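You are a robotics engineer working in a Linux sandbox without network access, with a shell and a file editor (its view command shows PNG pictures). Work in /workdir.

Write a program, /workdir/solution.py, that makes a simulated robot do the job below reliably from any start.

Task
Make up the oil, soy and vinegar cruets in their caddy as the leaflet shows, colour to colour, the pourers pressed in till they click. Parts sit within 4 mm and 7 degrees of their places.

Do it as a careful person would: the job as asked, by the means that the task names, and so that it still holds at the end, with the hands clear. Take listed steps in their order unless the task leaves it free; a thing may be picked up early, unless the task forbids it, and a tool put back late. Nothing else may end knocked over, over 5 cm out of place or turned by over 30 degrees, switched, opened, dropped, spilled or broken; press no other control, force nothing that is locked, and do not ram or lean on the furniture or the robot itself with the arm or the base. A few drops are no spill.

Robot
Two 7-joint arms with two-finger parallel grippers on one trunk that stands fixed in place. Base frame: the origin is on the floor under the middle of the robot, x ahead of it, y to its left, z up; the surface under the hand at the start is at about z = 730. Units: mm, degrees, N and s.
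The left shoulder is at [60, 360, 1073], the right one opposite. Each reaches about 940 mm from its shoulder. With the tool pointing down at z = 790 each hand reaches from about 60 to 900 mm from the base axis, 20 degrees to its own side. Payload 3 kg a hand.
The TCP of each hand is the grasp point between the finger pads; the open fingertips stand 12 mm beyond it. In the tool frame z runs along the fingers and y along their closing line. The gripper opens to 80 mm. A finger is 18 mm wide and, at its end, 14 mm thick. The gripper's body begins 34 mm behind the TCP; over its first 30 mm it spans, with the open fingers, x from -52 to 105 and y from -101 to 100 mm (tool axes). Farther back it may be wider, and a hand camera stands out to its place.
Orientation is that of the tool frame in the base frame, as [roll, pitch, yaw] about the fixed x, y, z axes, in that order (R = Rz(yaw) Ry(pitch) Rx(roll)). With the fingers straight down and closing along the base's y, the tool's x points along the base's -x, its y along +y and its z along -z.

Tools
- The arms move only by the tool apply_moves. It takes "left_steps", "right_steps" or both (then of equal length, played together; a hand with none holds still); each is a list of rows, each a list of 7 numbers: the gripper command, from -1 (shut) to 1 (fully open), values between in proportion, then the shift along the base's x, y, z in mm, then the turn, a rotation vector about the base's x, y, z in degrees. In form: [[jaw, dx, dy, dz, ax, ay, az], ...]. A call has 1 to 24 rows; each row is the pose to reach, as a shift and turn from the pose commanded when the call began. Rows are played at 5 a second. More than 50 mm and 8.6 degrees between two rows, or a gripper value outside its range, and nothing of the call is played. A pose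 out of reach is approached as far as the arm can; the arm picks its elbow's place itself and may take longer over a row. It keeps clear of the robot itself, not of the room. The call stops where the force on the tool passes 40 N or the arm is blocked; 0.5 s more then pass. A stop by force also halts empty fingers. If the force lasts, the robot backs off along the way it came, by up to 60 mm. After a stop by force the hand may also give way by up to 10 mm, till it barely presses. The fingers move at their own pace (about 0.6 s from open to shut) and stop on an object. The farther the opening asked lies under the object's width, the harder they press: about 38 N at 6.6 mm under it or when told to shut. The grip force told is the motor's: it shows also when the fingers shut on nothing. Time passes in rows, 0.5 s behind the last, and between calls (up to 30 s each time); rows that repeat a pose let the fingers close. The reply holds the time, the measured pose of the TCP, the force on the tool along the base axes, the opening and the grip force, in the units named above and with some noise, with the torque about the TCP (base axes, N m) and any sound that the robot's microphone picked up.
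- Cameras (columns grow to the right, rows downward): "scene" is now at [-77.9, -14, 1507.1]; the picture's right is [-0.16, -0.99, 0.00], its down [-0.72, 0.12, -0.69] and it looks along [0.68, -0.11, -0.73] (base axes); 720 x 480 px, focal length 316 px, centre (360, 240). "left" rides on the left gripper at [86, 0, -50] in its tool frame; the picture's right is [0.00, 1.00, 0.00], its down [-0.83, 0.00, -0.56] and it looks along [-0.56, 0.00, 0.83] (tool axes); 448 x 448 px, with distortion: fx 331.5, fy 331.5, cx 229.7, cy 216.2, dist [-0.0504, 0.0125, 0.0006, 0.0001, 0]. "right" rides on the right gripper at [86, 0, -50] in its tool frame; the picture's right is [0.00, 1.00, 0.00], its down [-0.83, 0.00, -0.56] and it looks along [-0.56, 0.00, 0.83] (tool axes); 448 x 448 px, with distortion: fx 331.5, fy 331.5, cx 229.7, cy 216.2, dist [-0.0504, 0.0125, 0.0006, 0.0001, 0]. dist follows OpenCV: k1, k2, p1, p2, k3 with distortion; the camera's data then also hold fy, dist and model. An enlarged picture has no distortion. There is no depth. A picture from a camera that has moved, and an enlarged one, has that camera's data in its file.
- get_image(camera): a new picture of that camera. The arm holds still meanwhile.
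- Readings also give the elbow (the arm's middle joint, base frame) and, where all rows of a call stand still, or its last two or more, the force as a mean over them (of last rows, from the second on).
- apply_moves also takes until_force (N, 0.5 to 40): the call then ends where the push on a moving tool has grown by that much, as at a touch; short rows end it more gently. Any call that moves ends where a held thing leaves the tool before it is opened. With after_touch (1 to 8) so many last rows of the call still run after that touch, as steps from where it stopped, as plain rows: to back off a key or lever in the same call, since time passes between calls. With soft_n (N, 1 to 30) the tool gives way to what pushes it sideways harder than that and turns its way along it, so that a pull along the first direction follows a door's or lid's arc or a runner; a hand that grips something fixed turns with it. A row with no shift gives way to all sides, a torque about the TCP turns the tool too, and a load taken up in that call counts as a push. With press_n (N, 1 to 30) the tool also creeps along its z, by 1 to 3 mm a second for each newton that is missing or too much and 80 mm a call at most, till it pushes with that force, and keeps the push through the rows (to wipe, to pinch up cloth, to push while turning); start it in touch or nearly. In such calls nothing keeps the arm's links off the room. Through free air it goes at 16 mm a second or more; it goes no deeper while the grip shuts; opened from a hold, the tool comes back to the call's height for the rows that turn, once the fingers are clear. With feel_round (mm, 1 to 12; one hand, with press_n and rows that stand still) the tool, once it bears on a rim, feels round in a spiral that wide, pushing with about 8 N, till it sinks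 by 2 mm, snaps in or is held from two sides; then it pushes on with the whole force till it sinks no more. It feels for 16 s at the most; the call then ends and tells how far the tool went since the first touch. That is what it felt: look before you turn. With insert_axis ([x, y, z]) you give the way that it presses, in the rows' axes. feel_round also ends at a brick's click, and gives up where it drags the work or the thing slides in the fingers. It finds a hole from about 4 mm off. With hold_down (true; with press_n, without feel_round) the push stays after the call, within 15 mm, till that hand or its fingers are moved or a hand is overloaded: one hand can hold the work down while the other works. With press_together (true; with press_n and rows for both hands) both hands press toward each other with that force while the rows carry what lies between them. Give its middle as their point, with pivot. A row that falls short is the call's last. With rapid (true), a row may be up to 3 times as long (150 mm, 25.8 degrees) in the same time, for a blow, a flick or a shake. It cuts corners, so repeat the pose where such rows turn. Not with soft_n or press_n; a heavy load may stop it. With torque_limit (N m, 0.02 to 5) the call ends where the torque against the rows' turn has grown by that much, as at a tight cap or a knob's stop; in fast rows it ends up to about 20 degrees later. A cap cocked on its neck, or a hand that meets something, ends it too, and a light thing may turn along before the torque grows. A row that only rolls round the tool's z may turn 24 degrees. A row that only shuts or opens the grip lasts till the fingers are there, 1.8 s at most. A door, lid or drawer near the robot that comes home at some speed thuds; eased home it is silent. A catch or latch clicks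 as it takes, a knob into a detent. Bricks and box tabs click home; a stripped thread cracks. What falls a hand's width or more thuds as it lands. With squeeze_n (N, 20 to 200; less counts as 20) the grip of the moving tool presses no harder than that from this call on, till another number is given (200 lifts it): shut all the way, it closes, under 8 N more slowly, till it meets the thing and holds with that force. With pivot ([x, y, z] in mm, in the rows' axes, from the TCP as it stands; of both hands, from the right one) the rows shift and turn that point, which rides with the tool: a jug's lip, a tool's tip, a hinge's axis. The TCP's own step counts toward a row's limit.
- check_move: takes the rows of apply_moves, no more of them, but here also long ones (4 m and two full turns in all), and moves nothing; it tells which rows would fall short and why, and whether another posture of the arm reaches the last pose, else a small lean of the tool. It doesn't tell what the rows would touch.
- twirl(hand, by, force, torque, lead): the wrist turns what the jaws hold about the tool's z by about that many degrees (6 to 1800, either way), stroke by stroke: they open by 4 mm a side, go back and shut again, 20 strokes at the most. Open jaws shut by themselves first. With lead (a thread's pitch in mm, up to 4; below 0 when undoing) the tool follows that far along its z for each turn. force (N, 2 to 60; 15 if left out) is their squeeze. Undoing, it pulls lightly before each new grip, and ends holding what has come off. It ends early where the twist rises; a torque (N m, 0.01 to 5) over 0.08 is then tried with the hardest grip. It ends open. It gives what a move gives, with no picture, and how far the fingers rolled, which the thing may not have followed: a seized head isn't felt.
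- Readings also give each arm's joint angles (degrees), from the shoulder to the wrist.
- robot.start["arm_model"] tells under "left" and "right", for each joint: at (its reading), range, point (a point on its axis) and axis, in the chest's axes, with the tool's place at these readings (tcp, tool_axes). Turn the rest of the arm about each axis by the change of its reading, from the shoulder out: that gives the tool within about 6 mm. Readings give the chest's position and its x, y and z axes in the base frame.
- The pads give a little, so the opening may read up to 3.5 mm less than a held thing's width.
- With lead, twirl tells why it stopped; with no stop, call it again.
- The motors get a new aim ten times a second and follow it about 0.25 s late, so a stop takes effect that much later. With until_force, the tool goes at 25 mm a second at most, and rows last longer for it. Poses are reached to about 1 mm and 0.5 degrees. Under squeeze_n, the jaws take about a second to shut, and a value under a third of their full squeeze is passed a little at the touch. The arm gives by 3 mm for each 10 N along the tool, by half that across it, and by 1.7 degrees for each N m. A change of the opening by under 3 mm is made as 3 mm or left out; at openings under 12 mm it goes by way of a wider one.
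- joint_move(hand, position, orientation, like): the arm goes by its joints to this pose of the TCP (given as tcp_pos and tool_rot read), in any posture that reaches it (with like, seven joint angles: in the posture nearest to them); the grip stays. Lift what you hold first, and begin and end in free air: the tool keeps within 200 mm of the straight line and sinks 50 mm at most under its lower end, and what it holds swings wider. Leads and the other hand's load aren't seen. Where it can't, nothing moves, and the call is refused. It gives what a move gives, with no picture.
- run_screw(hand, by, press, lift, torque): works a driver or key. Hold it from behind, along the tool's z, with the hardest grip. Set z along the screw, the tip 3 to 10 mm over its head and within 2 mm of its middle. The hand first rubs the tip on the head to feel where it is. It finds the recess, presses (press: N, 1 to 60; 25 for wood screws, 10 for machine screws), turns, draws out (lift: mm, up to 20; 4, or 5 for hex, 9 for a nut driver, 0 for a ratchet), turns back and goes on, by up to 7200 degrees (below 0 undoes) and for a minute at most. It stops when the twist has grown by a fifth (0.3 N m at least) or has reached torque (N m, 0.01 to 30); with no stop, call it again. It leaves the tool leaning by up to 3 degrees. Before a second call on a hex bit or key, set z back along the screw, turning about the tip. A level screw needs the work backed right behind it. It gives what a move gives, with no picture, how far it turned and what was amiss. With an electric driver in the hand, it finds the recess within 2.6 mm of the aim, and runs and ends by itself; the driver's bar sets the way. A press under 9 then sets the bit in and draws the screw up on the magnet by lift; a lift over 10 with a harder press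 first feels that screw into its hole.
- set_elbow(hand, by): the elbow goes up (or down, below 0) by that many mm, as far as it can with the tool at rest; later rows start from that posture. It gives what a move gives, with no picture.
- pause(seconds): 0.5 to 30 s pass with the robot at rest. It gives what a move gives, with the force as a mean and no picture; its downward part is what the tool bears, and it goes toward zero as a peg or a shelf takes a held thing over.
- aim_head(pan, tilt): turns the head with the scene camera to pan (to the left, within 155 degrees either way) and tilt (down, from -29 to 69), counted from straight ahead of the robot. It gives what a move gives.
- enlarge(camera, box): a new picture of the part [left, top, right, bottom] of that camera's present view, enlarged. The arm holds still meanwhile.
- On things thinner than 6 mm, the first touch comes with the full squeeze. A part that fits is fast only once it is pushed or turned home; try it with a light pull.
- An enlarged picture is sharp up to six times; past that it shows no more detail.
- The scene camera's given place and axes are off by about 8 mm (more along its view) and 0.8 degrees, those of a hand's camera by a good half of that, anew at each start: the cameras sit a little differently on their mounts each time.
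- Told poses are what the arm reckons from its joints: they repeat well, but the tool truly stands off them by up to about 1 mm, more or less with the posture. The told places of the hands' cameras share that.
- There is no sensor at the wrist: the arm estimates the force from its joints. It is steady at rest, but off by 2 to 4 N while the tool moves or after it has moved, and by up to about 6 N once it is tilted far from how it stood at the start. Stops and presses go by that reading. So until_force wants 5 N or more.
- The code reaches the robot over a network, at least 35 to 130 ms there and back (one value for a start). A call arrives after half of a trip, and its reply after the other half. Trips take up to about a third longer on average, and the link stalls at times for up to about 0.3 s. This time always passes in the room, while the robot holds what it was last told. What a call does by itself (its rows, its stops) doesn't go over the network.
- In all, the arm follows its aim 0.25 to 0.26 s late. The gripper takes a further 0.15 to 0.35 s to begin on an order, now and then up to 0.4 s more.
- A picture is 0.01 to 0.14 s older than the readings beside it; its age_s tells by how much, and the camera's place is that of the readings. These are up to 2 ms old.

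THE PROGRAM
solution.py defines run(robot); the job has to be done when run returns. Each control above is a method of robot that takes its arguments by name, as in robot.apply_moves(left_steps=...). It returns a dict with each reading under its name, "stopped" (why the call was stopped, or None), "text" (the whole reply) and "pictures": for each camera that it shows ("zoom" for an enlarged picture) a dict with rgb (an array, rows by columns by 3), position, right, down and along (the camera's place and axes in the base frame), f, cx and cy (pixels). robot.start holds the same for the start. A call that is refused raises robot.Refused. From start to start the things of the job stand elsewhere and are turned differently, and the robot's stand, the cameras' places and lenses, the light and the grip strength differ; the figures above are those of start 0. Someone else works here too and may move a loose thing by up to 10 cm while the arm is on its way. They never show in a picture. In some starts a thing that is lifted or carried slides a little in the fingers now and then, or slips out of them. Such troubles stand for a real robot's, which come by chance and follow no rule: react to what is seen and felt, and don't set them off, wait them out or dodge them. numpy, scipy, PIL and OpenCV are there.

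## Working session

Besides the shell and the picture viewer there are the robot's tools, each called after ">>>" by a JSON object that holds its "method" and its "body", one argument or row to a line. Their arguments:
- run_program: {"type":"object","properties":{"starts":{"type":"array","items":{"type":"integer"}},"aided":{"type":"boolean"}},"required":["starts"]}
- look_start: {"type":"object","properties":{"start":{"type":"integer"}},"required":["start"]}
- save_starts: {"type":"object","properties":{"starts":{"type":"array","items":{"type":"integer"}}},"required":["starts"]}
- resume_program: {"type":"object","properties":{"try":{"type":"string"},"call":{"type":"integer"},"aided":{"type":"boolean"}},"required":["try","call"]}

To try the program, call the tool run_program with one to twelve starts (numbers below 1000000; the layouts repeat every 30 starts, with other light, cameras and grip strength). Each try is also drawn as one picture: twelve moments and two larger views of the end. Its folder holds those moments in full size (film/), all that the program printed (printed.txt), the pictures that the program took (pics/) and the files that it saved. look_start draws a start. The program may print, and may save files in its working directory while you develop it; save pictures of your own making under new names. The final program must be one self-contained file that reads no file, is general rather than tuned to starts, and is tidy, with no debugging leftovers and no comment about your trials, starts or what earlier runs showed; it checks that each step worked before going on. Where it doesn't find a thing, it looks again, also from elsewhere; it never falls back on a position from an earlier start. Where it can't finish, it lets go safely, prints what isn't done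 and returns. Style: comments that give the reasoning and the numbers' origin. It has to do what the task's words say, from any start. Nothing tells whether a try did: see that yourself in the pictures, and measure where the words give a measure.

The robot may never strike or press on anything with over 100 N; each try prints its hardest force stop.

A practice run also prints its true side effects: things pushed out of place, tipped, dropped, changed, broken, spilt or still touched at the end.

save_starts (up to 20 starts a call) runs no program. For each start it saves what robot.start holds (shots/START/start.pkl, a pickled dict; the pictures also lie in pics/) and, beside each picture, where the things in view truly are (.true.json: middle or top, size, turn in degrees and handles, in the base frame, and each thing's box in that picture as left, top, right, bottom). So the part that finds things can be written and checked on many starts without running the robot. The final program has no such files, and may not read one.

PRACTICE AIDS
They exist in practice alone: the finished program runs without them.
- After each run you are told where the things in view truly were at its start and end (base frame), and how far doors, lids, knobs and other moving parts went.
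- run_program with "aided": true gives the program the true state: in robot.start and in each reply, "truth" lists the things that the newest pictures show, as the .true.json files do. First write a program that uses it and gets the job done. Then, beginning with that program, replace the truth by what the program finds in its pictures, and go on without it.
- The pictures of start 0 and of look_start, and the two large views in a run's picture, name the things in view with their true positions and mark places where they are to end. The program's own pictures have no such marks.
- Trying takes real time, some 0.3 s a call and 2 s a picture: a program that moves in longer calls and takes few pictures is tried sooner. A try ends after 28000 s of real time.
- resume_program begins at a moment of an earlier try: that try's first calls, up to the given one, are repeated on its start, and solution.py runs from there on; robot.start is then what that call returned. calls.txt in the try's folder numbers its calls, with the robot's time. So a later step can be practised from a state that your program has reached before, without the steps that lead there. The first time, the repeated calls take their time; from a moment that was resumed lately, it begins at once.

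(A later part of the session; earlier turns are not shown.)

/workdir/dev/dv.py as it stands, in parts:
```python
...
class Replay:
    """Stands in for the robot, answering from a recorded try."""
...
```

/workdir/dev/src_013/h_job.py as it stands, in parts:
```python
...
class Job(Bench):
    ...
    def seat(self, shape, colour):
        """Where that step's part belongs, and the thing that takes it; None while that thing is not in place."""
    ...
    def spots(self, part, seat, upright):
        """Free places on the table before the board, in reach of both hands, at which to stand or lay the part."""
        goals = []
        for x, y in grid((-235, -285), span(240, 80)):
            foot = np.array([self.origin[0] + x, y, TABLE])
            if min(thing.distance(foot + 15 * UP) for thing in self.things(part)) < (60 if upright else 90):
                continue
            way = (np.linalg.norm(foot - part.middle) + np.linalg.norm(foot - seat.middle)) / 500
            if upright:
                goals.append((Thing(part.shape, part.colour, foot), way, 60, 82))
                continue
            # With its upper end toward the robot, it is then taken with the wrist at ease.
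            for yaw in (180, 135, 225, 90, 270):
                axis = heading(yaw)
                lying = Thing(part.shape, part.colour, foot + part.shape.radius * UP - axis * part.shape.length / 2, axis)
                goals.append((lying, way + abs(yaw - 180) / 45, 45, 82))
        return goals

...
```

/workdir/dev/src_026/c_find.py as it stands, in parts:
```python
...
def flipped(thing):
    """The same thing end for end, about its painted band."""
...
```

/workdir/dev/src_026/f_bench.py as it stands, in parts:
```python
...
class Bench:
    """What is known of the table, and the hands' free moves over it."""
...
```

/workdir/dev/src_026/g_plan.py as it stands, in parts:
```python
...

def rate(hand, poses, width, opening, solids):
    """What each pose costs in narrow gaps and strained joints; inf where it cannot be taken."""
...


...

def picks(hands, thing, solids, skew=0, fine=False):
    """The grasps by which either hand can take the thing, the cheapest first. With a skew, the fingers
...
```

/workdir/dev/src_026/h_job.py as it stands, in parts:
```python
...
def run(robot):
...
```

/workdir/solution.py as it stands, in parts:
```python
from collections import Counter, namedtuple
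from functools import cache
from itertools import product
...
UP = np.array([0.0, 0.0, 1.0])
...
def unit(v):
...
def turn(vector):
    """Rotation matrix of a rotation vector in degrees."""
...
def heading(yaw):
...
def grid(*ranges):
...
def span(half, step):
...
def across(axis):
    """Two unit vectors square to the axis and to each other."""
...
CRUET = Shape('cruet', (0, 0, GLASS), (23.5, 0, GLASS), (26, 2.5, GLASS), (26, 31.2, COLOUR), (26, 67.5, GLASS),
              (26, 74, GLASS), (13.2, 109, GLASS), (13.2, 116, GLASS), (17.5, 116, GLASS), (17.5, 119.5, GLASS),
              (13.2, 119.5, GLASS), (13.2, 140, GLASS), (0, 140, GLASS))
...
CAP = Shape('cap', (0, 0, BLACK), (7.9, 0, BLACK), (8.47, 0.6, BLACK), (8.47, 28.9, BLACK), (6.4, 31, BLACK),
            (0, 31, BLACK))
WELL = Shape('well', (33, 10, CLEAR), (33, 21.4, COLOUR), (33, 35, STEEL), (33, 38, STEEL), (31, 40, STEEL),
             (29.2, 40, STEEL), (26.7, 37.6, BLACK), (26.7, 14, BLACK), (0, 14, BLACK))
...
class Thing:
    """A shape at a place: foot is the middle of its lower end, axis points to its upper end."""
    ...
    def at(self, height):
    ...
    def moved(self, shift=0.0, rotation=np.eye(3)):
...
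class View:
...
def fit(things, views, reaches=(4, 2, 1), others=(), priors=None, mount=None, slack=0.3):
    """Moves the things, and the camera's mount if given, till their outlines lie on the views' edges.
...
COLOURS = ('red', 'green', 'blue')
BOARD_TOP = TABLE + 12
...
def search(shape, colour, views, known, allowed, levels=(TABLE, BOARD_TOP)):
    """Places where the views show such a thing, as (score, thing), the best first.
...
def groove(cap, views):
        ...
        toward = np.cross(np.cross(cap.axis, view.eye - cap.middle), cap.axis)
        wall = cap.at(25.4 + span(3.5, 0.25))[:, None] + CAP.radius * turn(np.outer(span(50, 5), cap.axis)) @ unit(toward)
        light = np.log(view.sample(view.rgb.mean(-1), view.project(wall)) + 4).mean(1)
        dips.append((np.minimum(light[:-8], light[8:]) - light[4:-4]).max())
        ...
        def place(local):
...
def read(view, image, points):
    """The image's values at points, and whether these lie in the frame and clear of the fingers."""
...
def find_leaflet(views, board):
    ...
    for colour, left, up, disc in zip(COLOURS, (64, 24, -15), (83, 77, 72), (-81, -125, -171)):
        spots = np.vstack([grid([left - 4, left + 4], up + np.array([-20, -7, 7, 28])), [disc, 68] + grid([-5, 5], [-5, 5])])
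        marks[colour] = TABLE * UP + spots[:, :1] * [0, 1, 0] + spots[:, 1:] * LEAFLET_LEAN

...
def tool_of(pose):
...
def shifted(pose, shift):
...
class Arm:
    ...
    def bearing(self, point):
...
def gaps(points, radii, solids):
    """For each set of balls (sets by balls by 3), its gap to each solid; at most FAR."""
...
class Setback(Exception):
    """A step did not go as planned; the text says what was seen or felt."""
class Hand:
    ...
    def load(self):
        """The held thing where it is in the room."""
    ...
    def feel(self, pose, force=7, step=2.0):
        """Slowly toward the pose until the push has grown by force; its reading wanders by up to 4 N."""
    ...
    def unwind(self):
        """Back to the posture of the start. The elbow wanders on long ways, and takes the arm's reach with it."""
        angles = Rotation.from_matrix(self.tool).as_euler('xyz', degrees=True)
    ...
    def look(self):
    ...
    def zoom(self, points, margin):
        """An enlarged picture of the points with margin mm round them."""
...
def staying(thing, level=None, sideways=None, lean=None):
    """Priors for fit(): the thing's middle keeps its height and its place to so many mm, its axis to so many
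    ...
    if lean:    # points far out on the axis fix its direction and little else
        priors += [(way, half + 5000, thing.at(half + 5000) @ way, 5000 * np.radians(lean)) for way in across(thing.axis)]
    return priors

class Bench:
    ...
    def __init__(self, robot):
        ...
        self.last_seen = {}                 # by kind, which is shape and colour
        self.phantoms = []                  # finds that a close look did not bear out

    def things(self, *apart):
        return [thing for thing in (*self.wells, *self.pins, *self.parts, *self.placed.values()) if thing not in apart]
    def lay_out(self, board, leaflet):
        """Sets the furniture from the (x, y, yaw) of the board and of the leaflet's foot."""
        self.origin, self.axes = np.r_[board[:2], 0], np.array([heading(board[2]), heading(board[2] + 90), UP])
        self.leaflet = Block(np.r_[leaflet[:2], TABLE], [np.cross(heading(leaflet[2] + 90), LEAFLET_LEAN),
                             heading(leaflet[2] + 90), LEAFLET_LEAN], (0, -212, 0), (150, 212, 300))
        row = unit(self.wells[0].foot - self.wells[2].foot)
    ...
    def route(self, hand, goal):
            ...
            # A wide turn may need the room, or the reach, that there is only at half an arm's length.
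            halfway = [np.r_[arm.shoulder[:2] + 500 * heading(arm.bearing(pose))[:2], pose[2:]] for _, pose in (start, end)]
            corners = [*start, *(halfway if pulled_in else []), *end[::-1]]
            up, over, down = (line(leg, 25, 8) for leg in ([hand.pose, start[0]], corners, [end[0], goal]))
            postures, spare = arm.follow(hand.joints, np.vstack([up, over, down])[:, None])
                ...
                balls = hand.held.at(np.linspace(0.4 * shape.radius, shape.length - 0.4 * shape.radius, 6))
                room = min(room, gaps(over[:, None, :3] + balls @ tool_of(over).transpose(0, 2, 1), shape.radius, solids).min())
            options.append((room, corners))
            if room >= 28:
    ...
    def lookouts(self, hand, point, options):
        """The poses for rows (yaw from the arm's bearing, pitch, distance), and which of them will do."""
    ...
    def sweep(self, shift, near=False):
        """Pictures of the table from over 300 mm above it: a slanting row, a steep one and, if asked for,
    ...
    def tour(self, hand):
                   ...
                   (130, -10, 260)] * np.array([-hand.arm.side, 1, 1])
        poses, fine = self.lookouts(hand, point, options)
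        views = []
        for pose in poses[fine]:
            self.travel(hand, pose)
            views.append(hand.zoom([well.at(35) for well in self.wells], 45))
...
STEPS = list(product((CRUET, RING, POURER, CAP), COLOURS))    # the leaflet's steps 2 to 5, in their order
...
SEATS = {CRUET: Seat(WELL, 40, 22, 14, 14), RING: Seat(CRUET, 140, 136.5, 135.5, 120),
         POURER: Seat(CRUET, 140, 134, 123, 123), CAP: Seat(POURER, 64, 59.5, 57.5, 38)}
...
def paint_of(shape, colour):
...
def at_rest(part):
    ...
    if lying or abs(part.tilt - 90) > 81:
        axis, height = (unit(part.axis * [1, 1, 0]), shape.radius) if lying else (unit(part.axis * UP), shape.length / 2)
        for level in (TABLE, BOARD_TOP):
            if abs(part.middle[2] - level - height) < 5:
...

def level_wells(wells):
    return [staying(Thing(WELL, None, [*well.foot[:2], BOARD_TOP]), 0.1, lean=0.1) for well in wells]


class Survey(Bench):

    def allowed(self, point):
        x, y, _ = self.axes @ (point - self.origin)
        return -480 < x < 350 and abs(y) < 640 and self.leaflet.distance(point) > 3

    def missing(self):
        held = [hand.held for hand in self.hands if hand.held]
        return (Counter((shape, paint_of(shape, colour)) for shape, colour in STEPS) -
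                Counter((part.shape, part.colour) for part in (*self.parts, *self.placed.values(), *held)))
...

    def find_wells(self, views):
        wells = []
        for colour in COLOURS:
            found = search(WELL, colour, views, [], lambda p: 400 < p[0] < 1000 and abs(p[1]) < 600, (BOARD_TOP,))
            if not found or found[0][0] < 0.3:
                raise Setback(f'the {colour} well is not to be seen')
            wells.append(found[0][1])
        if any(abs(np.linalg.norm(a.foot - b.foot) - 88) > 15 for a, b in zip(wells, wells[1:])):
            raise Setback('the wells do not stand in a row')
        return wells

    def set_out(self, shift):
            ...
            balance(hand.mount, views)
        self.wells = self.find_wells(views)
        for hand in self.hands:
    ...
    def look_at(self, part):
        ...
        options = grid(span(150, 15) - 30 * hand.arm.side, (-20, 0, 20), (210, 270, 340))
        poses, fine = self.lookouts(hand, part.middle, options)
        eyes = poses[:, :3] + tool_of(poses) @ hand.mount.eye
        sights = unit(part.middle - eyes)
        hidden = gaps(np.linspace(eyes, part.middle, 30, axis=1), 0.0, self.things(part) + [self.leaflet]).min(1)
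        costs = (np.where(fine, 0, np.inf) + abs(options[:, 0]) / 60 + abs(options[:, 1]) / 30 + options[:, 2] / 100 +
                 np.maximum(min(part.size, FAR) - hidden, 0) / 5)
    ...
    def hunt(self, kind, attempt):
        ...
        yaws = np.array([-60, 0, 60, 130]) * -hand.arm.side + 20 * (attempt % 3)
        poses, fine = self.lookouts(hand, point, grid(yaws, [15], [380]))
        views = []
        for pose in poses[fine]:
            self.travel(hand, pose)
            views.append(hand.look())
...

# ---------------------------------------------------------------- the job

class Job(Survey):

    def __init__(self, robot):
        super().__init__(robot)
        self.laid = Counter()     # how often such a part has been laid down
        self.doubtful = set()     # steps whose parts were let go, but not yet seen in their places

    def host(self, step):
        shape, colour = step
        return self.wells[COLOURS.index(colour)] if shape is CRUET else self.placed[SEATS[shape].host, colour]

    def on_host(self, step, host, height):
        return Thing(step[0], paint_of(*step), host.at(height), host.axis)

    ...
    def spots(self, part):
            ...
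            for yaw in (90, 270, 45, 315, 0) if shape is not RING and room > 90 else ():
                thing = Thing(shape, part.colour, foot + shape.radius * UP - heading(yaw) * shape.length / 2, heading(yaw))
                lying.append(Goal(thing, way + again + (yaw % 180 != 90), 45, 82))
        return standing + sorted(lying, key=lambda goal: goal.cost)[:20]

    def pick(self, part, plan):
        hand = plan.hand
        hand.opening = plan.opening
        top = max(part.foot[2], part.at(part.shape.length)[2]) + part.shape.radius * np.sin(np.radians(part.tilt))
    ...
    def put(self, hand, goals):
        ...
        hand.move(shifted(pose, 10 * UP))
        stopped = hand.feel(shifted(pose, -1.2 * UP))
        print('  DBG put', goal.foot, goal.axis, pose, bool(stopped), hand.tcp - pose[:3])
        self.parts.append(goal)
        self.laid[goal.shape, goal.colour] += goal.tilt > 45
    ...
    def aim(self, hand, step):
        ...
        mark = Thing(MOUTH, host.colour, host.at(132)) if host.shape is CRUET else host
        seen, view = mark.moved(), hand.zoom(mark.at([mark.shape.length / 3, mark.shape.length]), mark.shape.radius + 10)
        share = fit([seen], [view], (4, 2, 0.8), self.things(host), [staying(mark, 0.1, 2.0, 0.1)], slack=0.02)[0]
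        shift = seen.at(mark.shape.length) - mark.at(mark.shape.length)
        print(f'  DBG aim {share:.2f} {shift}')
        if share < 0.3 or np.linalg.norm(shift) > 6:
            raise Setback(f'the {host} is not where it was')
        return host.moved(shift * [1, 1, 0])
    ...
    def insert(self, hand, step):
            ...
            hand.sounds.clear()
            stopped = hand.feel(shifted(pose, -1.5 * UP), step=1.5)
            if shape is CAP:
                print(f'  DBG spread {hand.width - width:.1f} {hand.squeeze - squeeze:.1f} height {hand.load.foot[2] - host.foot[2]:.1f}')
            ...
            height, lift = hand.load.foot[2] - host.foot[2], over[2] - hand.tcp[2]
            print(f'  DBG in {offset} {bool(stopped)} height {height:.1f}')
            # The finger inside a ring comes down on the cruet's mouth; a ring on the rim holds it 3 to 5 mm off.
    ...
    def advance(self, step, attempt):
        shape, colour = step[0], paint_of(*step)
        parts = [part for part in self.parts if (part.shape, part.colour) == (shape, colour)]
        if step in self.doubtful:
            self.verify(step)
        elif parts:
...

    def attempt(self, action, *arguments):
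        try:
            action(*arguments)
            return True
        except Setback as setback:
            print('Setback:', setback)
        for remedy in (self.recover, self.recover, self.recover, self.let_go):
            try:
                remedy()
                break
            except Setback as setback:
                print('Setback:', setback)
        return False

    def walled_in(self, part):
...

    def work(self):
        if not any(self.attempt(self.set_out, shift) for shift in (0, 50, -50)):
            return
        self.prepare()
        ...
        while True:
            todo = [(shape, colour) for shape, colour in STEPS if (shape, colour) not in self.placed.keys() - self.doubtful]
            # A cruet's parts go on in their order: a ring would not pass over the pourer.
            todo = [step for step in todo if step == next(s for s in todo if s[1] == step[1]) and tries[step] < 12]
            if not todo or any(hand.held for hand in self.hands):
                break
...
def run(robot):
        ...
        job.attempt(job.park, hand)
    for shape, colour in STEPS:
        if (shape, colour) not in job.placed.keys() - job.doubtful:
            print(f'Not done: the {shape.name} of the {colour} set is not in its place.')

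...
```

```bash
cd /workdir && cat dev/dv.py | head -90; cat dev/snap.py dev/snaplib.py; ls /tmp/snap 2>/dev/null | head; awk 'length>120 && !/DBG/ {print FILENAME":"FNR": "length}' dev/src/*.py; which pyflakes pycodestyle flake8; python3 -m pyflakes --version
```

```text
# dev helpers: load sources and logged pictures
import glob,pickle,json,sys,os,time
for _f in sorted(glob.glob('/workdir/dev/src/*.py')): exec(compile(open(_f).read(),_f,'exec'))
np.set_printoptions(precision=2,suppress=True,linewidth=160)
def load_log(d,mounts=None):
    log=pickle.load(open(d+'/log.pkl','rb'))
    files=sorted(f for f in glob.glob(d+'/pics/*.png') if not os.path.basename(f).startswith('000'))
    mounts=mounts or {'left':Mount(),'right':Mount()}
    out=[]
    for e,f in zip(log,files):
        h=e['cam']; p=dict(e['pic'],rgb=cv2.imread(f)[:,:,::-1]); o=e['o']
        v=View(p,mounts[h],np.array(o[h+'_tcp_pos']),Rotation.from_euler('xyz',o[h+'_tool_rot'],degrees=True).as_matrix(),o[h+'_width'])
        v.tag=e['tag']; v.hand=h; v.file=f; v.o=o; out.append(v)
    return out,mounts
def draw(view,things,reach=None,others=(),gain=1.0,k=1):
    im=cv2.resize((255*np.clip(view.rgb[:,:,::-1]/255.,0,1)**(1/gain)).astype(np.uint8),None,fx=k,fy=k,interpolation=cv2.INTER_CUBIC)
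    for t in things:
        if reach:
            P,N,off,w,paint=find_edges(view,t,max(reach,1.5*view.scale(t.middle)),others)
            for q,ww in zip(view.project(P+off[:,None]*N),w):
                if ww>0.3: cv2.circle(im,tuple(((q+.5)*k*4-2).astype(int)),5,(255,0,255),-1,shift=2)
        else: P=t.outline(view.eye,max(1,1.5*view.scale(t.middle)))[0]
        for q in view.project(P): cv2.circle(im,tuple(((q+.5)*k*4-2).astype(int)),3,(255,255,0),-1,shift=2)
    return im
sys.path.insert(0,'/workdir/dev')
from mont import mont
def truth(s):
    th={}
    for c in ['scene','left','right']:
        for t in json.load(open(f'/workdir/shots/{s%30}/pics/000_{c}.true.json'))['things']: th[(t['name'],tuple(t['centre']))]=t
    return list(th.values())
class Diverged(BaseException): pass
class Replay:
    """Stands in for the robot, answering from a recorded try."""
    class Refused(Exception): pass
    def __init__(s,d):
        s.d=d; s.log=pickle.load(open(d+'/spy.pkl','rb')); s.i=1
        s.files=sorted((f for f in glob.glob(d+'/pics/*.png') if not os.path.basename(f).startswith('000')),key=lambda f:int(os.path.basename(f).split('_')[0])); s.k=0
        s.start=s.log[0][2]
        for c,p in s.start['pictures'].items(): p['rgb']=cv2.imread(f'{d}/pics/000_{c}.png')[:,:,::-1]
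    def __getattr__(s,name):
        def call(**kw):
            if s.i>=len(s.log) or s.log[s.i][0]!=name: raise Diverged(f'call {s.i}: {name}')
            o=s.log[s.i][2]; s.i+=1
            for c,p in o['pictures'].items(): p['rgb']=cv2.imread(s.files[s.k])[:,:,::-1]; s.k+=1
            return o
        return call
def all_views(d):
    """Every picture of a recorded try as a View (tag = call number), with fresh mounts."""
    r=Replay(d); hands={s:Hand(r,s) for s in ('left','right')}; out=[]
    for i,(name,kw,_) in enumerate(r.log[1:],1):
        o=getattr(r,name)()
        if 'left_tcp_pos' in o:
            for h in hands.values(): h.note(o,h.pose[5])
        for c,p in o['pictures'].items():
            v=hands[kw['camera']].view(p); v.tag=i; v.hand=kw['camera']; v.zoom=c=='zoom'; out.append(v)
    return out,{s:h.mount for s,h in hands.items()}
def calibrated(d,s):
    """Sweep views of a recorded try with mounts calibrated; wells."""
    if os.path.exists(d+'/spy.pkl'): V,M=all_views(d); S=V[:12]; C=[v for v in V[12:26] if v.zoom]
    else:
        log=pickle.load(open(d+'/log.pkl','rb')); files=sorted(f for f in glob.glob(d+'/pics/*.png') if not os.path.basename(f).startswith('000')); M={}; S=[]
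        for e,f in zip(log,files):
            h=e['cam']; p=dict(e['pic'],rgb=cv2.imread(f)[:,:,::-1]); o=e['o']; tcp=np.array(o[h+'_tcp_pos']); R=Rotation.from_euler('xyz',o[h+'_tool_rot'],degrees=True).as_matrix()
            M.setdefault(h,Mount(p,tcp,R)); S.append(View(M[h],tcp,R,80,None,p)); S[-1].hand=h
        C=S
    cy={0:-120,1:-70,2:-120,3:-120,4:80,5:30,6:-70,7:-120,8:30,9:-220,10:-70,11:-120,12:30,26:80,28:-220}[s%30]; cx=703 if s%30 in(4,6,8,26) else 653
    W=[Thing(WELL,c,[cx,cy+d_,742]) for c,d_ in zip(COLOURS,(88,0,-88))]
    for h in M:
        balance(M[h],S)
        for r in ((12,8,4),(2,1)):
            fit(W,[v for v in C if v.hand==h],r,priors=[[(e,l,t@e,.2) for e in np.eye(3) for l,t in((0,w0),(100,w0+100*UP))] for w0 in [np.array([cx,cy+d_,742.]) for d_ in(88,0,-88)]],mount=M[h])
    return S,W
# python3 dev/snap.py RUN SRC n1 n2 ...: replays a run and pickles the job at each Setback / advance (numbered) -> /tmp/snap/RUN_n.pkl
import sys
exec(open('/workdir/dev/dv.py').read().replace('dev/src/',f'dev/{sys.argv[2]}/'))
exec(open('/workdir/dev/snaplib.py').read())
d=glob.glob(f'/workdir/runs/{sys.argv[1]}*')[0]
r=Replay(d); globals().get('TEST',[]).append(1); os.makedirs('/tmp/snap',exist_ok=True)
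import io,contextlib
def wrap(name):
    o=getattr(Job,name)
    def f(self,*a):
        save(self,f'/tmp/snap/{sys.argv[1]}_{r.i}_{name}.pkl'); return o(self,*a)
    setattr(Job,name,f)
for n in ('recover','advance','prepare','plan'): wrap(n)
try:
    with contextlib.redirect_stdout(io.StringIO()): run(r)
except Diverged as e: print('diverged',e)
class _P(pickle.Pickler):
    def persistent_id(s,o):
        if isinstance(o,Shape): return o.name.upper()
        if isinstance(o,Replay): return 'robot'
        if o is UP: return 'UP'
class _U(pickle.Unpickler):
    def persistent_load(s,p): return None if p=='robot' else globals()[p]
def save(job,f): _P(open(f,'wb')).dump(job)
def load(f): return _U(open(f,'rb')).load()
024_start12_102_plan.pkl
024_start12_122_advance.pkl
024_start12_130_plan.pkl
024_start12_149_advance.pkl
024_start12_157_plan.pkl
024_start12_176_advance.pkl
024_start12_184_plan.pkl
024_start12_203_advance.pkl
024_start12_211_plan.pkl
024_start12_219_recover.pkl
dev/src/c_find.py:121: 122
dev/src/c_find.py:184: 125
dev/src/f_bench.py:13: 122
dev/src/f_bench.py:54: 124
dev/src/f_bench.py:66: 128
dev/src/h_job.py:28: 121
dev/src/h_job.py:77: 123
dev/src/h_job.py:216: 123
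dev/src/h_job.py:317: 121
dev/src/h_job.py:565: 124which: no pyflakes in (/usr/local/sbin:/usr/local/bin:/usr/sbin:/usr/bin:/sbin:/bin)
which: no pycodestyle in (/usr/local/sbin:/usr/local/bin:/usr/sbin:/usr/bin:/sbin:/bin)
which: no flake8 in (/usr/local/sbin:/usr/local/bin:/usr/sbin:/usr/bin:/sbin:/bin)
python3.13: No module named pyflakes
```

```bash
cd /workdir && cat > /tmp/patch.py <<'E'
import re
def sub(f, old, new):
    p=f'/workdir/dev/src/{f}.py'; s=open(p).read()
    assert s.count(old)==1,(f,old,s.count(old))
    open(p,'w').write(s.replace(old,new))

sub('a_shapes','from collections import Counter, namedtuple\n','''"""Makes up the oil, soy and vinegar cruets in their caddy, as the leaflet shows: the cruets into the wells,
the drip rings over the necks, the pourers pressed in till they click and the dust caps over the spouts,
each colour to its colour.

All parts are turned shapes, so they are found by their colours and measured by fitting their outlines to the
hand cameras' pictures; the cameras are first calibrated on the caddy's wells. Grasps and ways are chosen with a
model of the arm, the hand and the table. A part that lies is stood up on the free table and then taken from
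above. Every part is looked at before it is taken, in the fingers, and again in its seat. What goes amiss is
raised as a Setback: the load is put down, and the step begins again with a new look.

Lengths are in mm, angles in degrees and forces in N; places are in the base frame unless said otherwise.
"""

from collections import Counter, namedtuple
''')

sub('c_find','''        wall = cap.at(25.4 + span(3.5, 0.25))[:, None] + CAP.radius * turn(np.outer(span(50, 5), cap.axis)) @ unit(toward)
''','''        arc = CAP.radius * turn(np.outer(span(50, 5), cap.axis)) @ unit(toward)
        wall = cap.at(25.4 + span(3.5, 0.25))[:, None] + arc
''')
sub('c_find','''        spots = np.vstack([grid([left - 4, left + 4], up + np.array([-20, -7, 7, 28])), [disc, 68] + grid([-5, 5], [-5, 5])])
''','''        spots = np.vstack([[left, up] + grid([-4, 4], [-20, -7, 7, 28]), [disc, 68] + grid([-5, 5], [-5, 5])])
''')

sub('e_hand','''"""Back to the posture of the start. The elbow wanders on long ways, and takes the arm's reach with it."""''',
    '''"""Back toward the arm's first posture. The elbow wanders on long ways, and takes the reach with it."""''')

sub('f_bench','''        priors += [(way, half + 5000, thing.at(half + 5000) @ way, 5000 * np.radians(lean)) for way in across(thing.axis)]
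''','''        lever = half + 5000
        priors += [(way, lever, thing.at(lever) @ way, 5000 * np.radians(lean)) for way in across(thing.axis)]
''')
sub('f_bench','''            halfway = [np.r_[arm.shoulder[:2] + 500 * heading(arm.bearing(pose))[:2], pose[2:]] for _, pose in (start, end)]
''','''            halfway = [np.r_[arm.shoulder[:2] + 500 * heading(arm.bearing(pose))[:2], pose[2:]]
                       for _, pose in (start, end)]
''')
sub('f_bench','''                room = min(room, gaps(over[:, None, :3] + balls @ tool_of(over).transpose(0, 2, 1), shape.radius, solids).min())
''','''                balls = over[:, None, :3] + balls @ tool_of(over).transpose(0, 2, 1)
                room = min(room, gaps(balls, shape.radius, solids).min())
''')
sub('f_bench','''        poses, fine = self.lookouts(hand, point, options)
        views = []
        for pose in poses[fine]:
''','''        poses, able = self.lookouts(hand, point, options)
        views = []
        for pose in poses[able]:
''')
sub('f_bench','''        """Sets the furniture from the (x, y, yaw) of the board and of the leaflet's foot."""
''','''        """Sets the furniture from the (x, y, yaw) of the board and of the leaflet's foot.
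        Its sizes, and the places of what is fixed round the board, are measured from pictures."""
        self.layout = board, leaflet
''')
sub('f_bench','''        self.phantoms = []                  # finds that a close look did not bear out
''','''        self.phantoms = []                  # finds that a close look did not bear out
        self.layout = self.origin = self.axes = self.leaflet = None    # see lay_out()
''')

s=open('/workdir/dev/src/g_plan.py').read()
a=s.index('def rate('); b=s.index('def picks(')
s=s[:a]+re.sub(r'\bfine\b','able',s[a:b])+s[b:]
open('/workdir/dev/src/g_plan.py','w').write(s)

sub('h_job','''        axis, height = (unit(part.axis * [1, 1, 0]), shape.radius) if lying else (unit(part.axis * UP), shape.length / 2)
''','''        axis, height = unit(part.axis * ([1, 1, 0] if lying else UP)), shape.radius if lying else shape.length / 2
''')
sub('h_job','''def level_wells(wells):
    return [staying(Thing(WELL, None, [*well.foot[:2], BOARD_TOP]), 0.1, lean=0.1) for well in wells]


class Survey(Bench):

    def allowed(self, point):
''','''def level_wells(wells):
    """Priors for fit(): the wells stand upright on the board."""
    return [staying(Thing(WELL, None, [*well.foot[:2], BOARD_TOP]), 0.1, lean=0.1) for well in wells]


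class Survey(Bench):
    """Finding the things, and keeping track of them."""

    def allowed(self, point):
        """Whether a part can lie there: on the table, and not on the leaflet, which pictures the same parts."""
''')
sub('h_job','''    def missing(self):
''','''    def missing(self):
        """How many parts of each kind are not accounted for."""
''')
sub('h_job','''    def find_wells(self, views):
        wells = []
        for colour in COLOURS:
            found = search(WELL, colour, views, [], lambda p: 400 < p[0] < 1000 and abs(p[1]) < 600, (BOARD_TOP,))
            if not found or found[0][0] < 0.3:
                raise Setback(f'the {colour} well is not to be seen')
            wells.append(found[0][1])
        if any(abs(np.linalg.norm(a.foot - b.foot) - 88) > 15 for a, b in zip(wells, wells[1:])):
            raise Setback('the wells do not stand in a row')
        return wells
''','''    def find_caddy(self, views):
        """What shows the caddy's three places, which are 88 mm apart: the well, or the cruet that hides it."""
        marks = []
        for colour in COLOURS:
            shape, floor = (CRUET, SEATS[CRUET].home) if (CRUET, colour) in self.placed else (WELL, 0)
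            found = search(shape, colour, views, [], lambda point: 400 < point[0] < 1000 and abs(point[1]) < 600,
                           (BOARD_TOP + floor,))
            if not found or found[0][0] < 0.3:
                raise Setback(f'the {colour} well is not to be seen')
            marks.append(found[0][1])
        if any(abs(np.linalg.norm((a.foot - b.foot)[:2]) - 88) > 15 for a, b in zip(marks, marks[1:])):
            raise Setback('the wells do not stand in a row')
        return marks

    def follow_caddy(self):
        """Looks for the caddy anew. If it has been moved, what is seated in it has gone along."""
        views = self.sweep(0)
        marks = self.find_caddy(views)
        fit(marks, views, (4, 2), (), [staying(mark, 0.1, lean=0.1) for mark in marks])
        for well, mark in zip(self.wells, marks):
            shift = (mark.foot - well.foot) * [1, 1, 0]
            for thing in (well, *(part for (_, colour), part in self.placed.items() if colour == well.colour)):
                thing.foot = thing.foot + shift
        self.lay_out(*self.layout)
''')
sub('h_job','self.wells = self.find_wells(views)','self.wells = self.find_caddy(views)')
sub('h_job','''        poses, fine = self.lookouts(hand, part.middle, options)
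''','''        poses, able = self.lookouts(hand, part.middle, options)
''')
sub('h_job','np.where(fine, 0, np.inf)','np.where(able, 0, np.inf)')
sub('h_job','''        poses, fine = self.lookouts(hand, point, grid(yaws, [15], [380]))
        views = []
        for pose in poses[fine]:
''','''        poses, able = self.lookouts(hand, point, grid(yaws, [15], [380]))
        views = []
        for pose in poses[able]:
''')
sub('h_job','''class Job(Survey):

''','''class Job(Survey):
    """Taking, standing up and seating the parts."""

''')
sub('h_job','''        self.doubtful = set()     # steps whose parts were let go, but not yet seen in their places

    def host(self, step):
''','''        self.doubtful = set()     # steps whose parts were let go, but not yet seen in their places
        self.astray = False       # whether a seat was not found where the caddy had been

    def undone(self):
        return [step for step in STEPS if step not in self.placed or step in self.doubtful]

    def host(self, step):
''')
sub('h_job','''                thing = Thing(shape, part.colour, foot + shape.radius * UP - heading(yaw) * shape.length / 2, heading(yaw))
''','''                axis = heading(yaw)
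                thing = Thing(shape, part.colour, foot + shape.radius * UP - axis * shape.length / 2, axis)
''')
sub('h_job','''    def pick(self, part, plan):
''','''    def pick(self, part, plan):
        """Takes the part as planned, and lifts it."""
''')
sub('h_job','''        stopped = hand.feel(shifted(pose, -1.2 * UP))
        print('  DBG put', goal.foot, goal.axis, pose, bool(stopped), hand.tcp - pose[:3])
''','''        hand.feel(shifted(pose, -1.2 * UP))
        print('  DBG put', goal.foot, goal.axis, pose, hand.tcp - pose[:3])
''')
sub('h_job','''        seen, view = mark.moved(), hand.zoom(mark.at([mark.shape.length / 3, mark.shape.length]), mark.shape.radius + 10)
''','''        top = mark.shape.length
        seen, view = mark.moved(), hand.zoom(mark.at([top / 3, top]), mark.shape.radius + 10)
''')
sub('h_job','''        shift = seen.at(mark.shape.length) - mark.at(mark.shape.length)
''','''        shift = seen.at(top) - mark.at(top)
''')
sub('h_job','''        if share < 0.3 or np.linalg.norm(shift) > 6:
''','''        if share < 0.3 or np.linalg.norm(shift) > 6:    # in place, it gives 0.45 or more and is within 3 mm
            self.astray = True
''')
sub('h_job','''            stopped = hand.feel(shifted(pose, -1.5 * UP), step=1.5)
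''','''            hand.feel(shifted(pose, -1.5 * UP), step=1.5)
''')
sub('h_job',"{offset} {bool(stopped)} height","{offset} height")
sub('h_job','''        shape, colour = step[0], paint_of(*step)
        parts = [part for part in self.parts if (part.shape, part.colour) == (shape, colour)]
        if step in self.doubtful:
''','''        """Does the next thing that the step needs."""
        shape, colour = step[0], paint_of(*step)
        parts = [part for part in self.parts if (part.shape, part.colour) == (shape, colour)]
        if self.astray:
            self.astray = False
            self.follow_caddy()
        elif step in self.doubtful:
''')
sub('h_job','''    def attempt(self, action, *arguments):
        try:
            action(*arguments)
            return True
        except Setback as setback:
            print('Setback:', setback)
        for remedy in (self.recover, self.recover, self.recover, self.let_go):
            try:
                remedy()
                break
            except Setback as setback:
                print('Setback:', setback)
        return False
''','''    def attempt(self, action, *arguments):
        """Whether the action went through. If not, the hands are freed for the next."""
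        if succeeds(action, *arguments):
            return True
        for remedy in (self.recover, self.recover, self.recover, self.let_go):
            if succeeds(remedy):
                break
        return False
''')
sub('h_job','''# ---------------------------------------------------------------- the job

''','''# ---------------------------------------------------------------- the job

def succeeds(action, *arguments):
    """Runs the action, and tells of a setback. Views that show nothing to measure count as one, too."""
    try:
        action(*arguments)
    except (Setback, ValueError, cv2.error) as setback:
        print('Setback:', setback)
        return False
    return True


''')
sub('h_job','''    def work(self):
''','''    def work(self):
        """Goes through the steps. One that fails four times running gives way to the next colour for a while."""
''')
sub('h_job','''            todo = [(shape, colour) for shape, colour in STEPS if (shape, colour) not in self.placed.keys() - self.doubtful]
            # A cruet's parts go on in their order: a ring would not pass over the pourer.
''','''            # A cruet's parts go on in their order: a ring would not pass over the pourer.
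            todo = self.undone()
''')
sub('h_job','''    for shape, colour in STEPS:
        if (shape, colour) not in job.placed.keys() - job.doubtful:
            print(f'Not done: the {shape.name} of the {colour} set is not in its place.')''','''    for shape, colour in job.undone():
        print(f'Not done: the {shape.name} of the {colour} set is not in its place.')''')
E
python3 /tmp/patch.py && cat > final.sh <<'E'
#!/bin/sh
# the final build: sources without the debugging lines
cd /workdir && cat dev/src/*.py | grep -v -e DBG -e set_printoptions > solution.py && python3 -c "import ast;ast.parse(open('solution.py').read())"
E
chmod +x final.sh && ./final.sh && awk 'length>120 {print FNR": "length}' solution.py; grep -n "print(" solution.py; wc solution.py
```

```text
1258: 123
1382:        print('Setback:', setback)
1778:        print(f'Not done: the {shape.name} of the {colour} set is not in its place.')
 1778 12425 97094 solution.py
```

```bash
cd /workdir && sed -n 1258p solution.py; python3 - <<'E'
import pickle,glob
for d in sorted(glob.glob('/workdir/runs/02[2-6]*')):
    try: log=pickle.load(open(d+'/spy.pkl','rb'))
    except Exception: continue
    g=[i for i,(n,k,o) in enumerate(log) if n=='get_image' and abs(o[k['camera']+'_tcp_pos'][2]-1090)<2 and abs(o[k['camera']+'_tcp_pos'][0]-450)<2]
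    snaps=[i for i,(n,k,o) in enumerate(log) if o.get('heard')=='snap']
    if len(g)>6: print(d[-12:],len(log),g[::6],snaps)
E
```

```text
        for option in [part.moved()] + [flipped(part)] * bool(part.shape is CAP or part.shape is CRUET and part.tilt > 45):Traceback (most recent call last):
  File "<stdin>", line 5, in <module>
KeyError: 'left_tcp_pos'
```

```bash
cd /workdir && python3 - <<'E'
import pickle,glob
for d in sorted(glob.glob('/workdir/runs/02[2-6]*')):
    try: log=pickle.load(open(d+'/spy.pkl','rb'))
    except Exception: continue
    g=[i for i,(n,k,o) in enumerate(log) if n=='get_image' and k['camera']+'_tcp_pos' in log[i-1][2] and abs(log[i-1][2][k['camera']+'_tcp_pos'][2]-1090)<2 and abs(log[i-1][2][k['camera']+'_tcp_pos'][0]-450)<2]
    snaps=[i for i,(n,k,o) in enumerate(log) if o.get('heard')=='snap']
    if len(g)>6: print(d[-12:],len(log),g[::6],snaps)
E
ls -d dev/src_*
```

```text
/022_start11 605 [4, 347] [331, 441, 488]
/024_start11 650 [4, 370] [353, 477, 529]
/024_start12 979 [3, 542, 592, 631, 669, 709, 747, 786, 825, 864, 902, 942] [329, 382, 461]
/026_start21 629 [4, 480] [269, 325, 380]
/026_start40 779 [4, 390, 710] [318, 373, 585]
dev/src_013
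dev/src_022
dev/src_024
dev/src_025
dev/src_026
```

```bash
cd /workdir && python3 - <<'E'
p='/workdir/dev/src/h_job.py'; s=open(p).read()
old='''        for option in [part.moved()] + [flipped(part)] * bool(part.shape is CAP or part.shape is CRUET and part.tilt > 45):
'''
new='''        either_way = part.shape is CAP or part.shape is CRUET and part.tilt > 45
        for option in [part.moved(), flipped(part)] if either_way else [part.moved()]:
'''
assert old in s; s=s.replace(old,new)
old='One that fails four times running gives way to the next colour for a while.'
assert old in s; s=s.replace(old,'One that is not done in four goes gives way to the next colour for a while.')
open(p,'w').write(s)
E
cat > /tmp/fc.py <<'E'
import sys,io,contextlib,copy
exec(open('/workdir/dev/dv.py').read())
d=glob.glob(f'/workdir/runs/{sys.argv[1]}*')[0]
r=Replay(d)
o=Bench.sweep
def sweep(self,shift,near=False):
    views=o(self,shift,near)
    if self.placed:
        V=[v for i,v in enumerate(views) if i%9<6]
        saved=[(t,t.foot.copy()) for t in (*self.wells,*self.placed.values())]
        for t,_ in saved: t.foot=t.foot+[60,-50,0]
        self.sweep=lambda s:V
        try: self.follow_caddy()
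        except Setback as e: print('SB',e,file=sys.stderr)
        del self.sweep
        print(r.i,len(self.placed),[t.foot-f for t,f in saved][:4],file=sys.stderr)
        for t,f in saved: t.foot=f
        self.lay_out(*self.layout)
    return views
Bench.sweep=sweep
try:
    with contextlib.redirect_stdout(io.StringIO()): run(r)
except Diverged as e: print('diverged',e)
print('end',r.i,len(r.log))
E
export OMP_NUM_THREADS=1 OPENBLAS_NUM_THREADS=1; (python3 /tmp/fc.py 026_start21 > /tmp/fc21.txt 2>&1 &  python3 /tmp/fc.py 026_start40 > /tmp/fc40.txt 2>&1; wait); cat /tmp/fc21.txt /tmp/fc40.txt
```

```text
516 11 [array([1.78, 0.65, 0.  ]), array([1.28, 0.42, 0.  ]), array([1.07, 0.07, 0.  ]), array([1.78, 0.65, 0.  ])]
end 629 629
426 8 [array([0.44, 0.68, 0.  ]), array([-0.41,  0.85,  0.  ]), array([0.09, 0.59, 0.  ]), array([0.44, 0.68, 0.  ])]
747 11 [array([0.77, 0.82, 0.  ]), array([-0.09,  0.98,  0.  ]), array([-0.6 ,  0.35,  0.  ]), array([0.77, 0.82, 0.  ])]
end 779 779
```

```bash
cd /workdir && ./final.sh && awk 'length>120 {print FNR": "length}' solution.py; grep -n -i -E "DBG|spy|pickle|open\(|truth|trial|\brun [0-9]|start [0-9]" solution.py; python3 - <<'E'
import ast,collections,re
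src=open('/workdir/solution.py').read(); t=ast.parse(src)
# unused locals and unused top-level / attribute names
for f in ast.walk(t):
    if isinstance(f,ast.FunctionDef):
        st={n.id for n in ast.walk(f) if isinstance(n,ast.Name) and isinstance(n.ctx,ast.Store)}|{a.arg for a in f.args.args}
        ld={n.id for n in ast.walk(f) if isinstance(n,ast.Name) and isinstance(n.ctx,ast.Load)}
        u=st-ld-{'_','self'}
        if u: print('unused in',f.name,u)
words=collections.Counter(re.findall(r'\w+',src))
names={n.name for n in ast.walk(t) if isinstance(n,(ast.FunctionDef,ast.ClassDef))}|{n.id for s in t.body if isinstance(s,ast.Assign) for n in ast.walk(s) if isinstance(n,ast.Name) and isinstance(n.ctx,ast.Store)}
print('once',[n for n in names if words[n]<2])
st={n.attr for n in ast.walk(t) if isinstance(n,ast.Attribute) and isinstance(n.ctx,ast.Store)}; ld={n.attr for n in ast.walk(t) if isinstance(n,ast.Attribute) and isinstance(n.ctx,ast.Load)}
print('attrs never read',st-ld)
E
sed -n '/^class Survey/,/^    def set_out/p' solution.py
```

```text
539:        trials = best + grid(*map(span, halves, steps))
540:        ahead, left = heading(trials[:, 2])[:, None], heading(trials[:, 2] + 90)[:, None]
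543:            return trials[:, None] * [1, 1, 0] + local[:, :1] * ahead + local[:, 1:2] * left + local[:, 2:] * UP
545:        best = trials[sum(score(view, place) for view in views).argmax()]
once ['__str__', 'run']
attrs never read set()
class Survey(Bench):
    """Finding the things, and keeping track of them."""

    def allowed(self, point):
        """Whether a part can lie there: on the table, and not on the leaflet, which pictures the same parts."""
        x, y, _ = self.axes @ (point - self.origin)
        return -480 < x < 350 and abs(y) < 640 and self.leaflet.distance(point) > 3

    def missing(self):
        """How many parts of each kind are not accounted for."""
        held = [hand.held for hand in self.hands if hand.held]
        return (Counter((shape, paint_of(shape, colour)) for shape, colour in STEPS) -
                Counter((part.shape, part.colour) for part in (*self.parts, *self.placed.values(), *held)))

    def gone(self, part, views):
        """Whether the views show the part's place well, and not the part."""
        scores, exposure = match(part, views, grid(span(3, 1.5), span(3, 1.5), [0]), self.things(part))
        return exposure > 0.7 and scores.max() * (exposure + 0.5) / exposure < 0.7 * BELIEVED[part.shape]

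    def bar(self, part):
        """The score that a find needs; more where such a one has come to nothing before."""
        return BELIEVED[part.shape] + 0.12 * sum(np.linalg.norm((other.middle - part.middle)[:2]) < 6
                                                 for other in self.phantoms if other.shape is part.shape)

    def update(self, views, lenience=0.0):
        """Strikes out the loose parts that are gone from their places, and looks for all that are missing."""
        for part in [part for part in self.parts if self.gone(part, views)]:
            self.parts.remove(part)
        for shape in (RING, POURER, CRUET, CAP):    # the surest first: what is found explains its patches
            for (wanted, colour), count in self.missing().items():
                if wanted is shape:
                    found = search(shape, colour, views, self.things(), self.allowed)
                    for part in [part for score, part in found if score + lenience > self.bar(part)][:count]:
                        self.parts.append(self.refined(part, views, (4, 2))[1])

    def refined(self, part, views, reaches):
        """The share of the part's outline that the views bear out, and the part as they show it."""
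        options, others = [], self.things(part)
        # Which end is which is not told by the painted band of a lying cruet or cap.
        either_way = part.shape is CAP or part.shape is CRUET and part.tilt > 45
        for option in [part.moved(), flipped(part)] if either_way else [part.moved()]:
            share = fit([option], views, reaches, others)[0]
            if option.shape is RING and option.tilt > 90:
                option = flipped(option)
            square = at_rest(option)
            if square:
                squared = fit([square], views, reaches[-1:], others, [staying(square, 0.05, lean=0.03)])[0]
                if squared > share - 0.12 or abs(square.tilt - 90) > 45:
                    share, option = squared, square
            options.append((share, option))
        if part.shape is not CAP:
            return max(options, key=lambda option: option[0])
        # A cap's ends differ in the groove and in their chamfers; one seldom comes to stand on its head.
        share, cap = max(options, key=lambda option: groove(option[1], views) + closeness(option[1], views, others) -
                         0.15 * (option[1].tilt > 135))
        return share + min(groove(cap, views), 0.25), cap    # lying in its own shadow, it has a faint outline

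    def find_caddy(self, views):
        """What shows the caddy's three places, which are 88 mm apart: the well, or the cruet that hides it."""
        marks = []
        for colour in COLOURS:
            shape, floor = (CRUET, SEATS[CRUET].home) if (CRUET, colour) in self.placed else (WELL, 0)
            found = search(shape, colour, views, [], lambda point: 400 < point[0] < 1000 and abs(point[1]) < 600,
                           (BOARD_TOP + floor,))
            if not found or found[0][0] < 0.3:
                raise Setback(f'the {colour} well is not to be seen')
            marks.append(found[0][1])
        if any(abs(np.linalg.norm((a.foot - b.foot)[:2]) - 88) > 15 for a, b in zip(marks, marks[1:])):
            raise Setback('the wells do not stand in a row')
        return marks

    def follow_caddy(self):
        """Looks for the caddy anew. If it has been moved, what is seated in it has gone along."""
        views = self.sweep(0)
        marks = self.find_caddy(views)
        fit(marks, views, (4, 2), (), [staying(mark, 0.1, lean=0.1) for mark in marks])
        for well, mark in zip(self.wells, marks):
            shift = (mark.foot - well.foot) * [1, 1, 0]
            for thing in (well, *(part for (_, colour), part in self.placed.items() if colour == well.colour)):
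                thing.foot = thing.foot + shift
        self.lay_out(*self.layout)

    def set_out(self, shift):
```

```bash
cd /workdir && sed -i 's/\btrials\b/layouts/g' dev/src/c_find.py && ./final.sh && rm -rf dev/src_027 && cp -r dev/src dev/src_027 && OMP_NUM_THREADS=1 python3 -c "import solution; print('ok')"; rm -rf __pycache__; md5sum solution.py
```

```text
ok
aae040666c5663dd1555db77d19d92b2  solution.py
```

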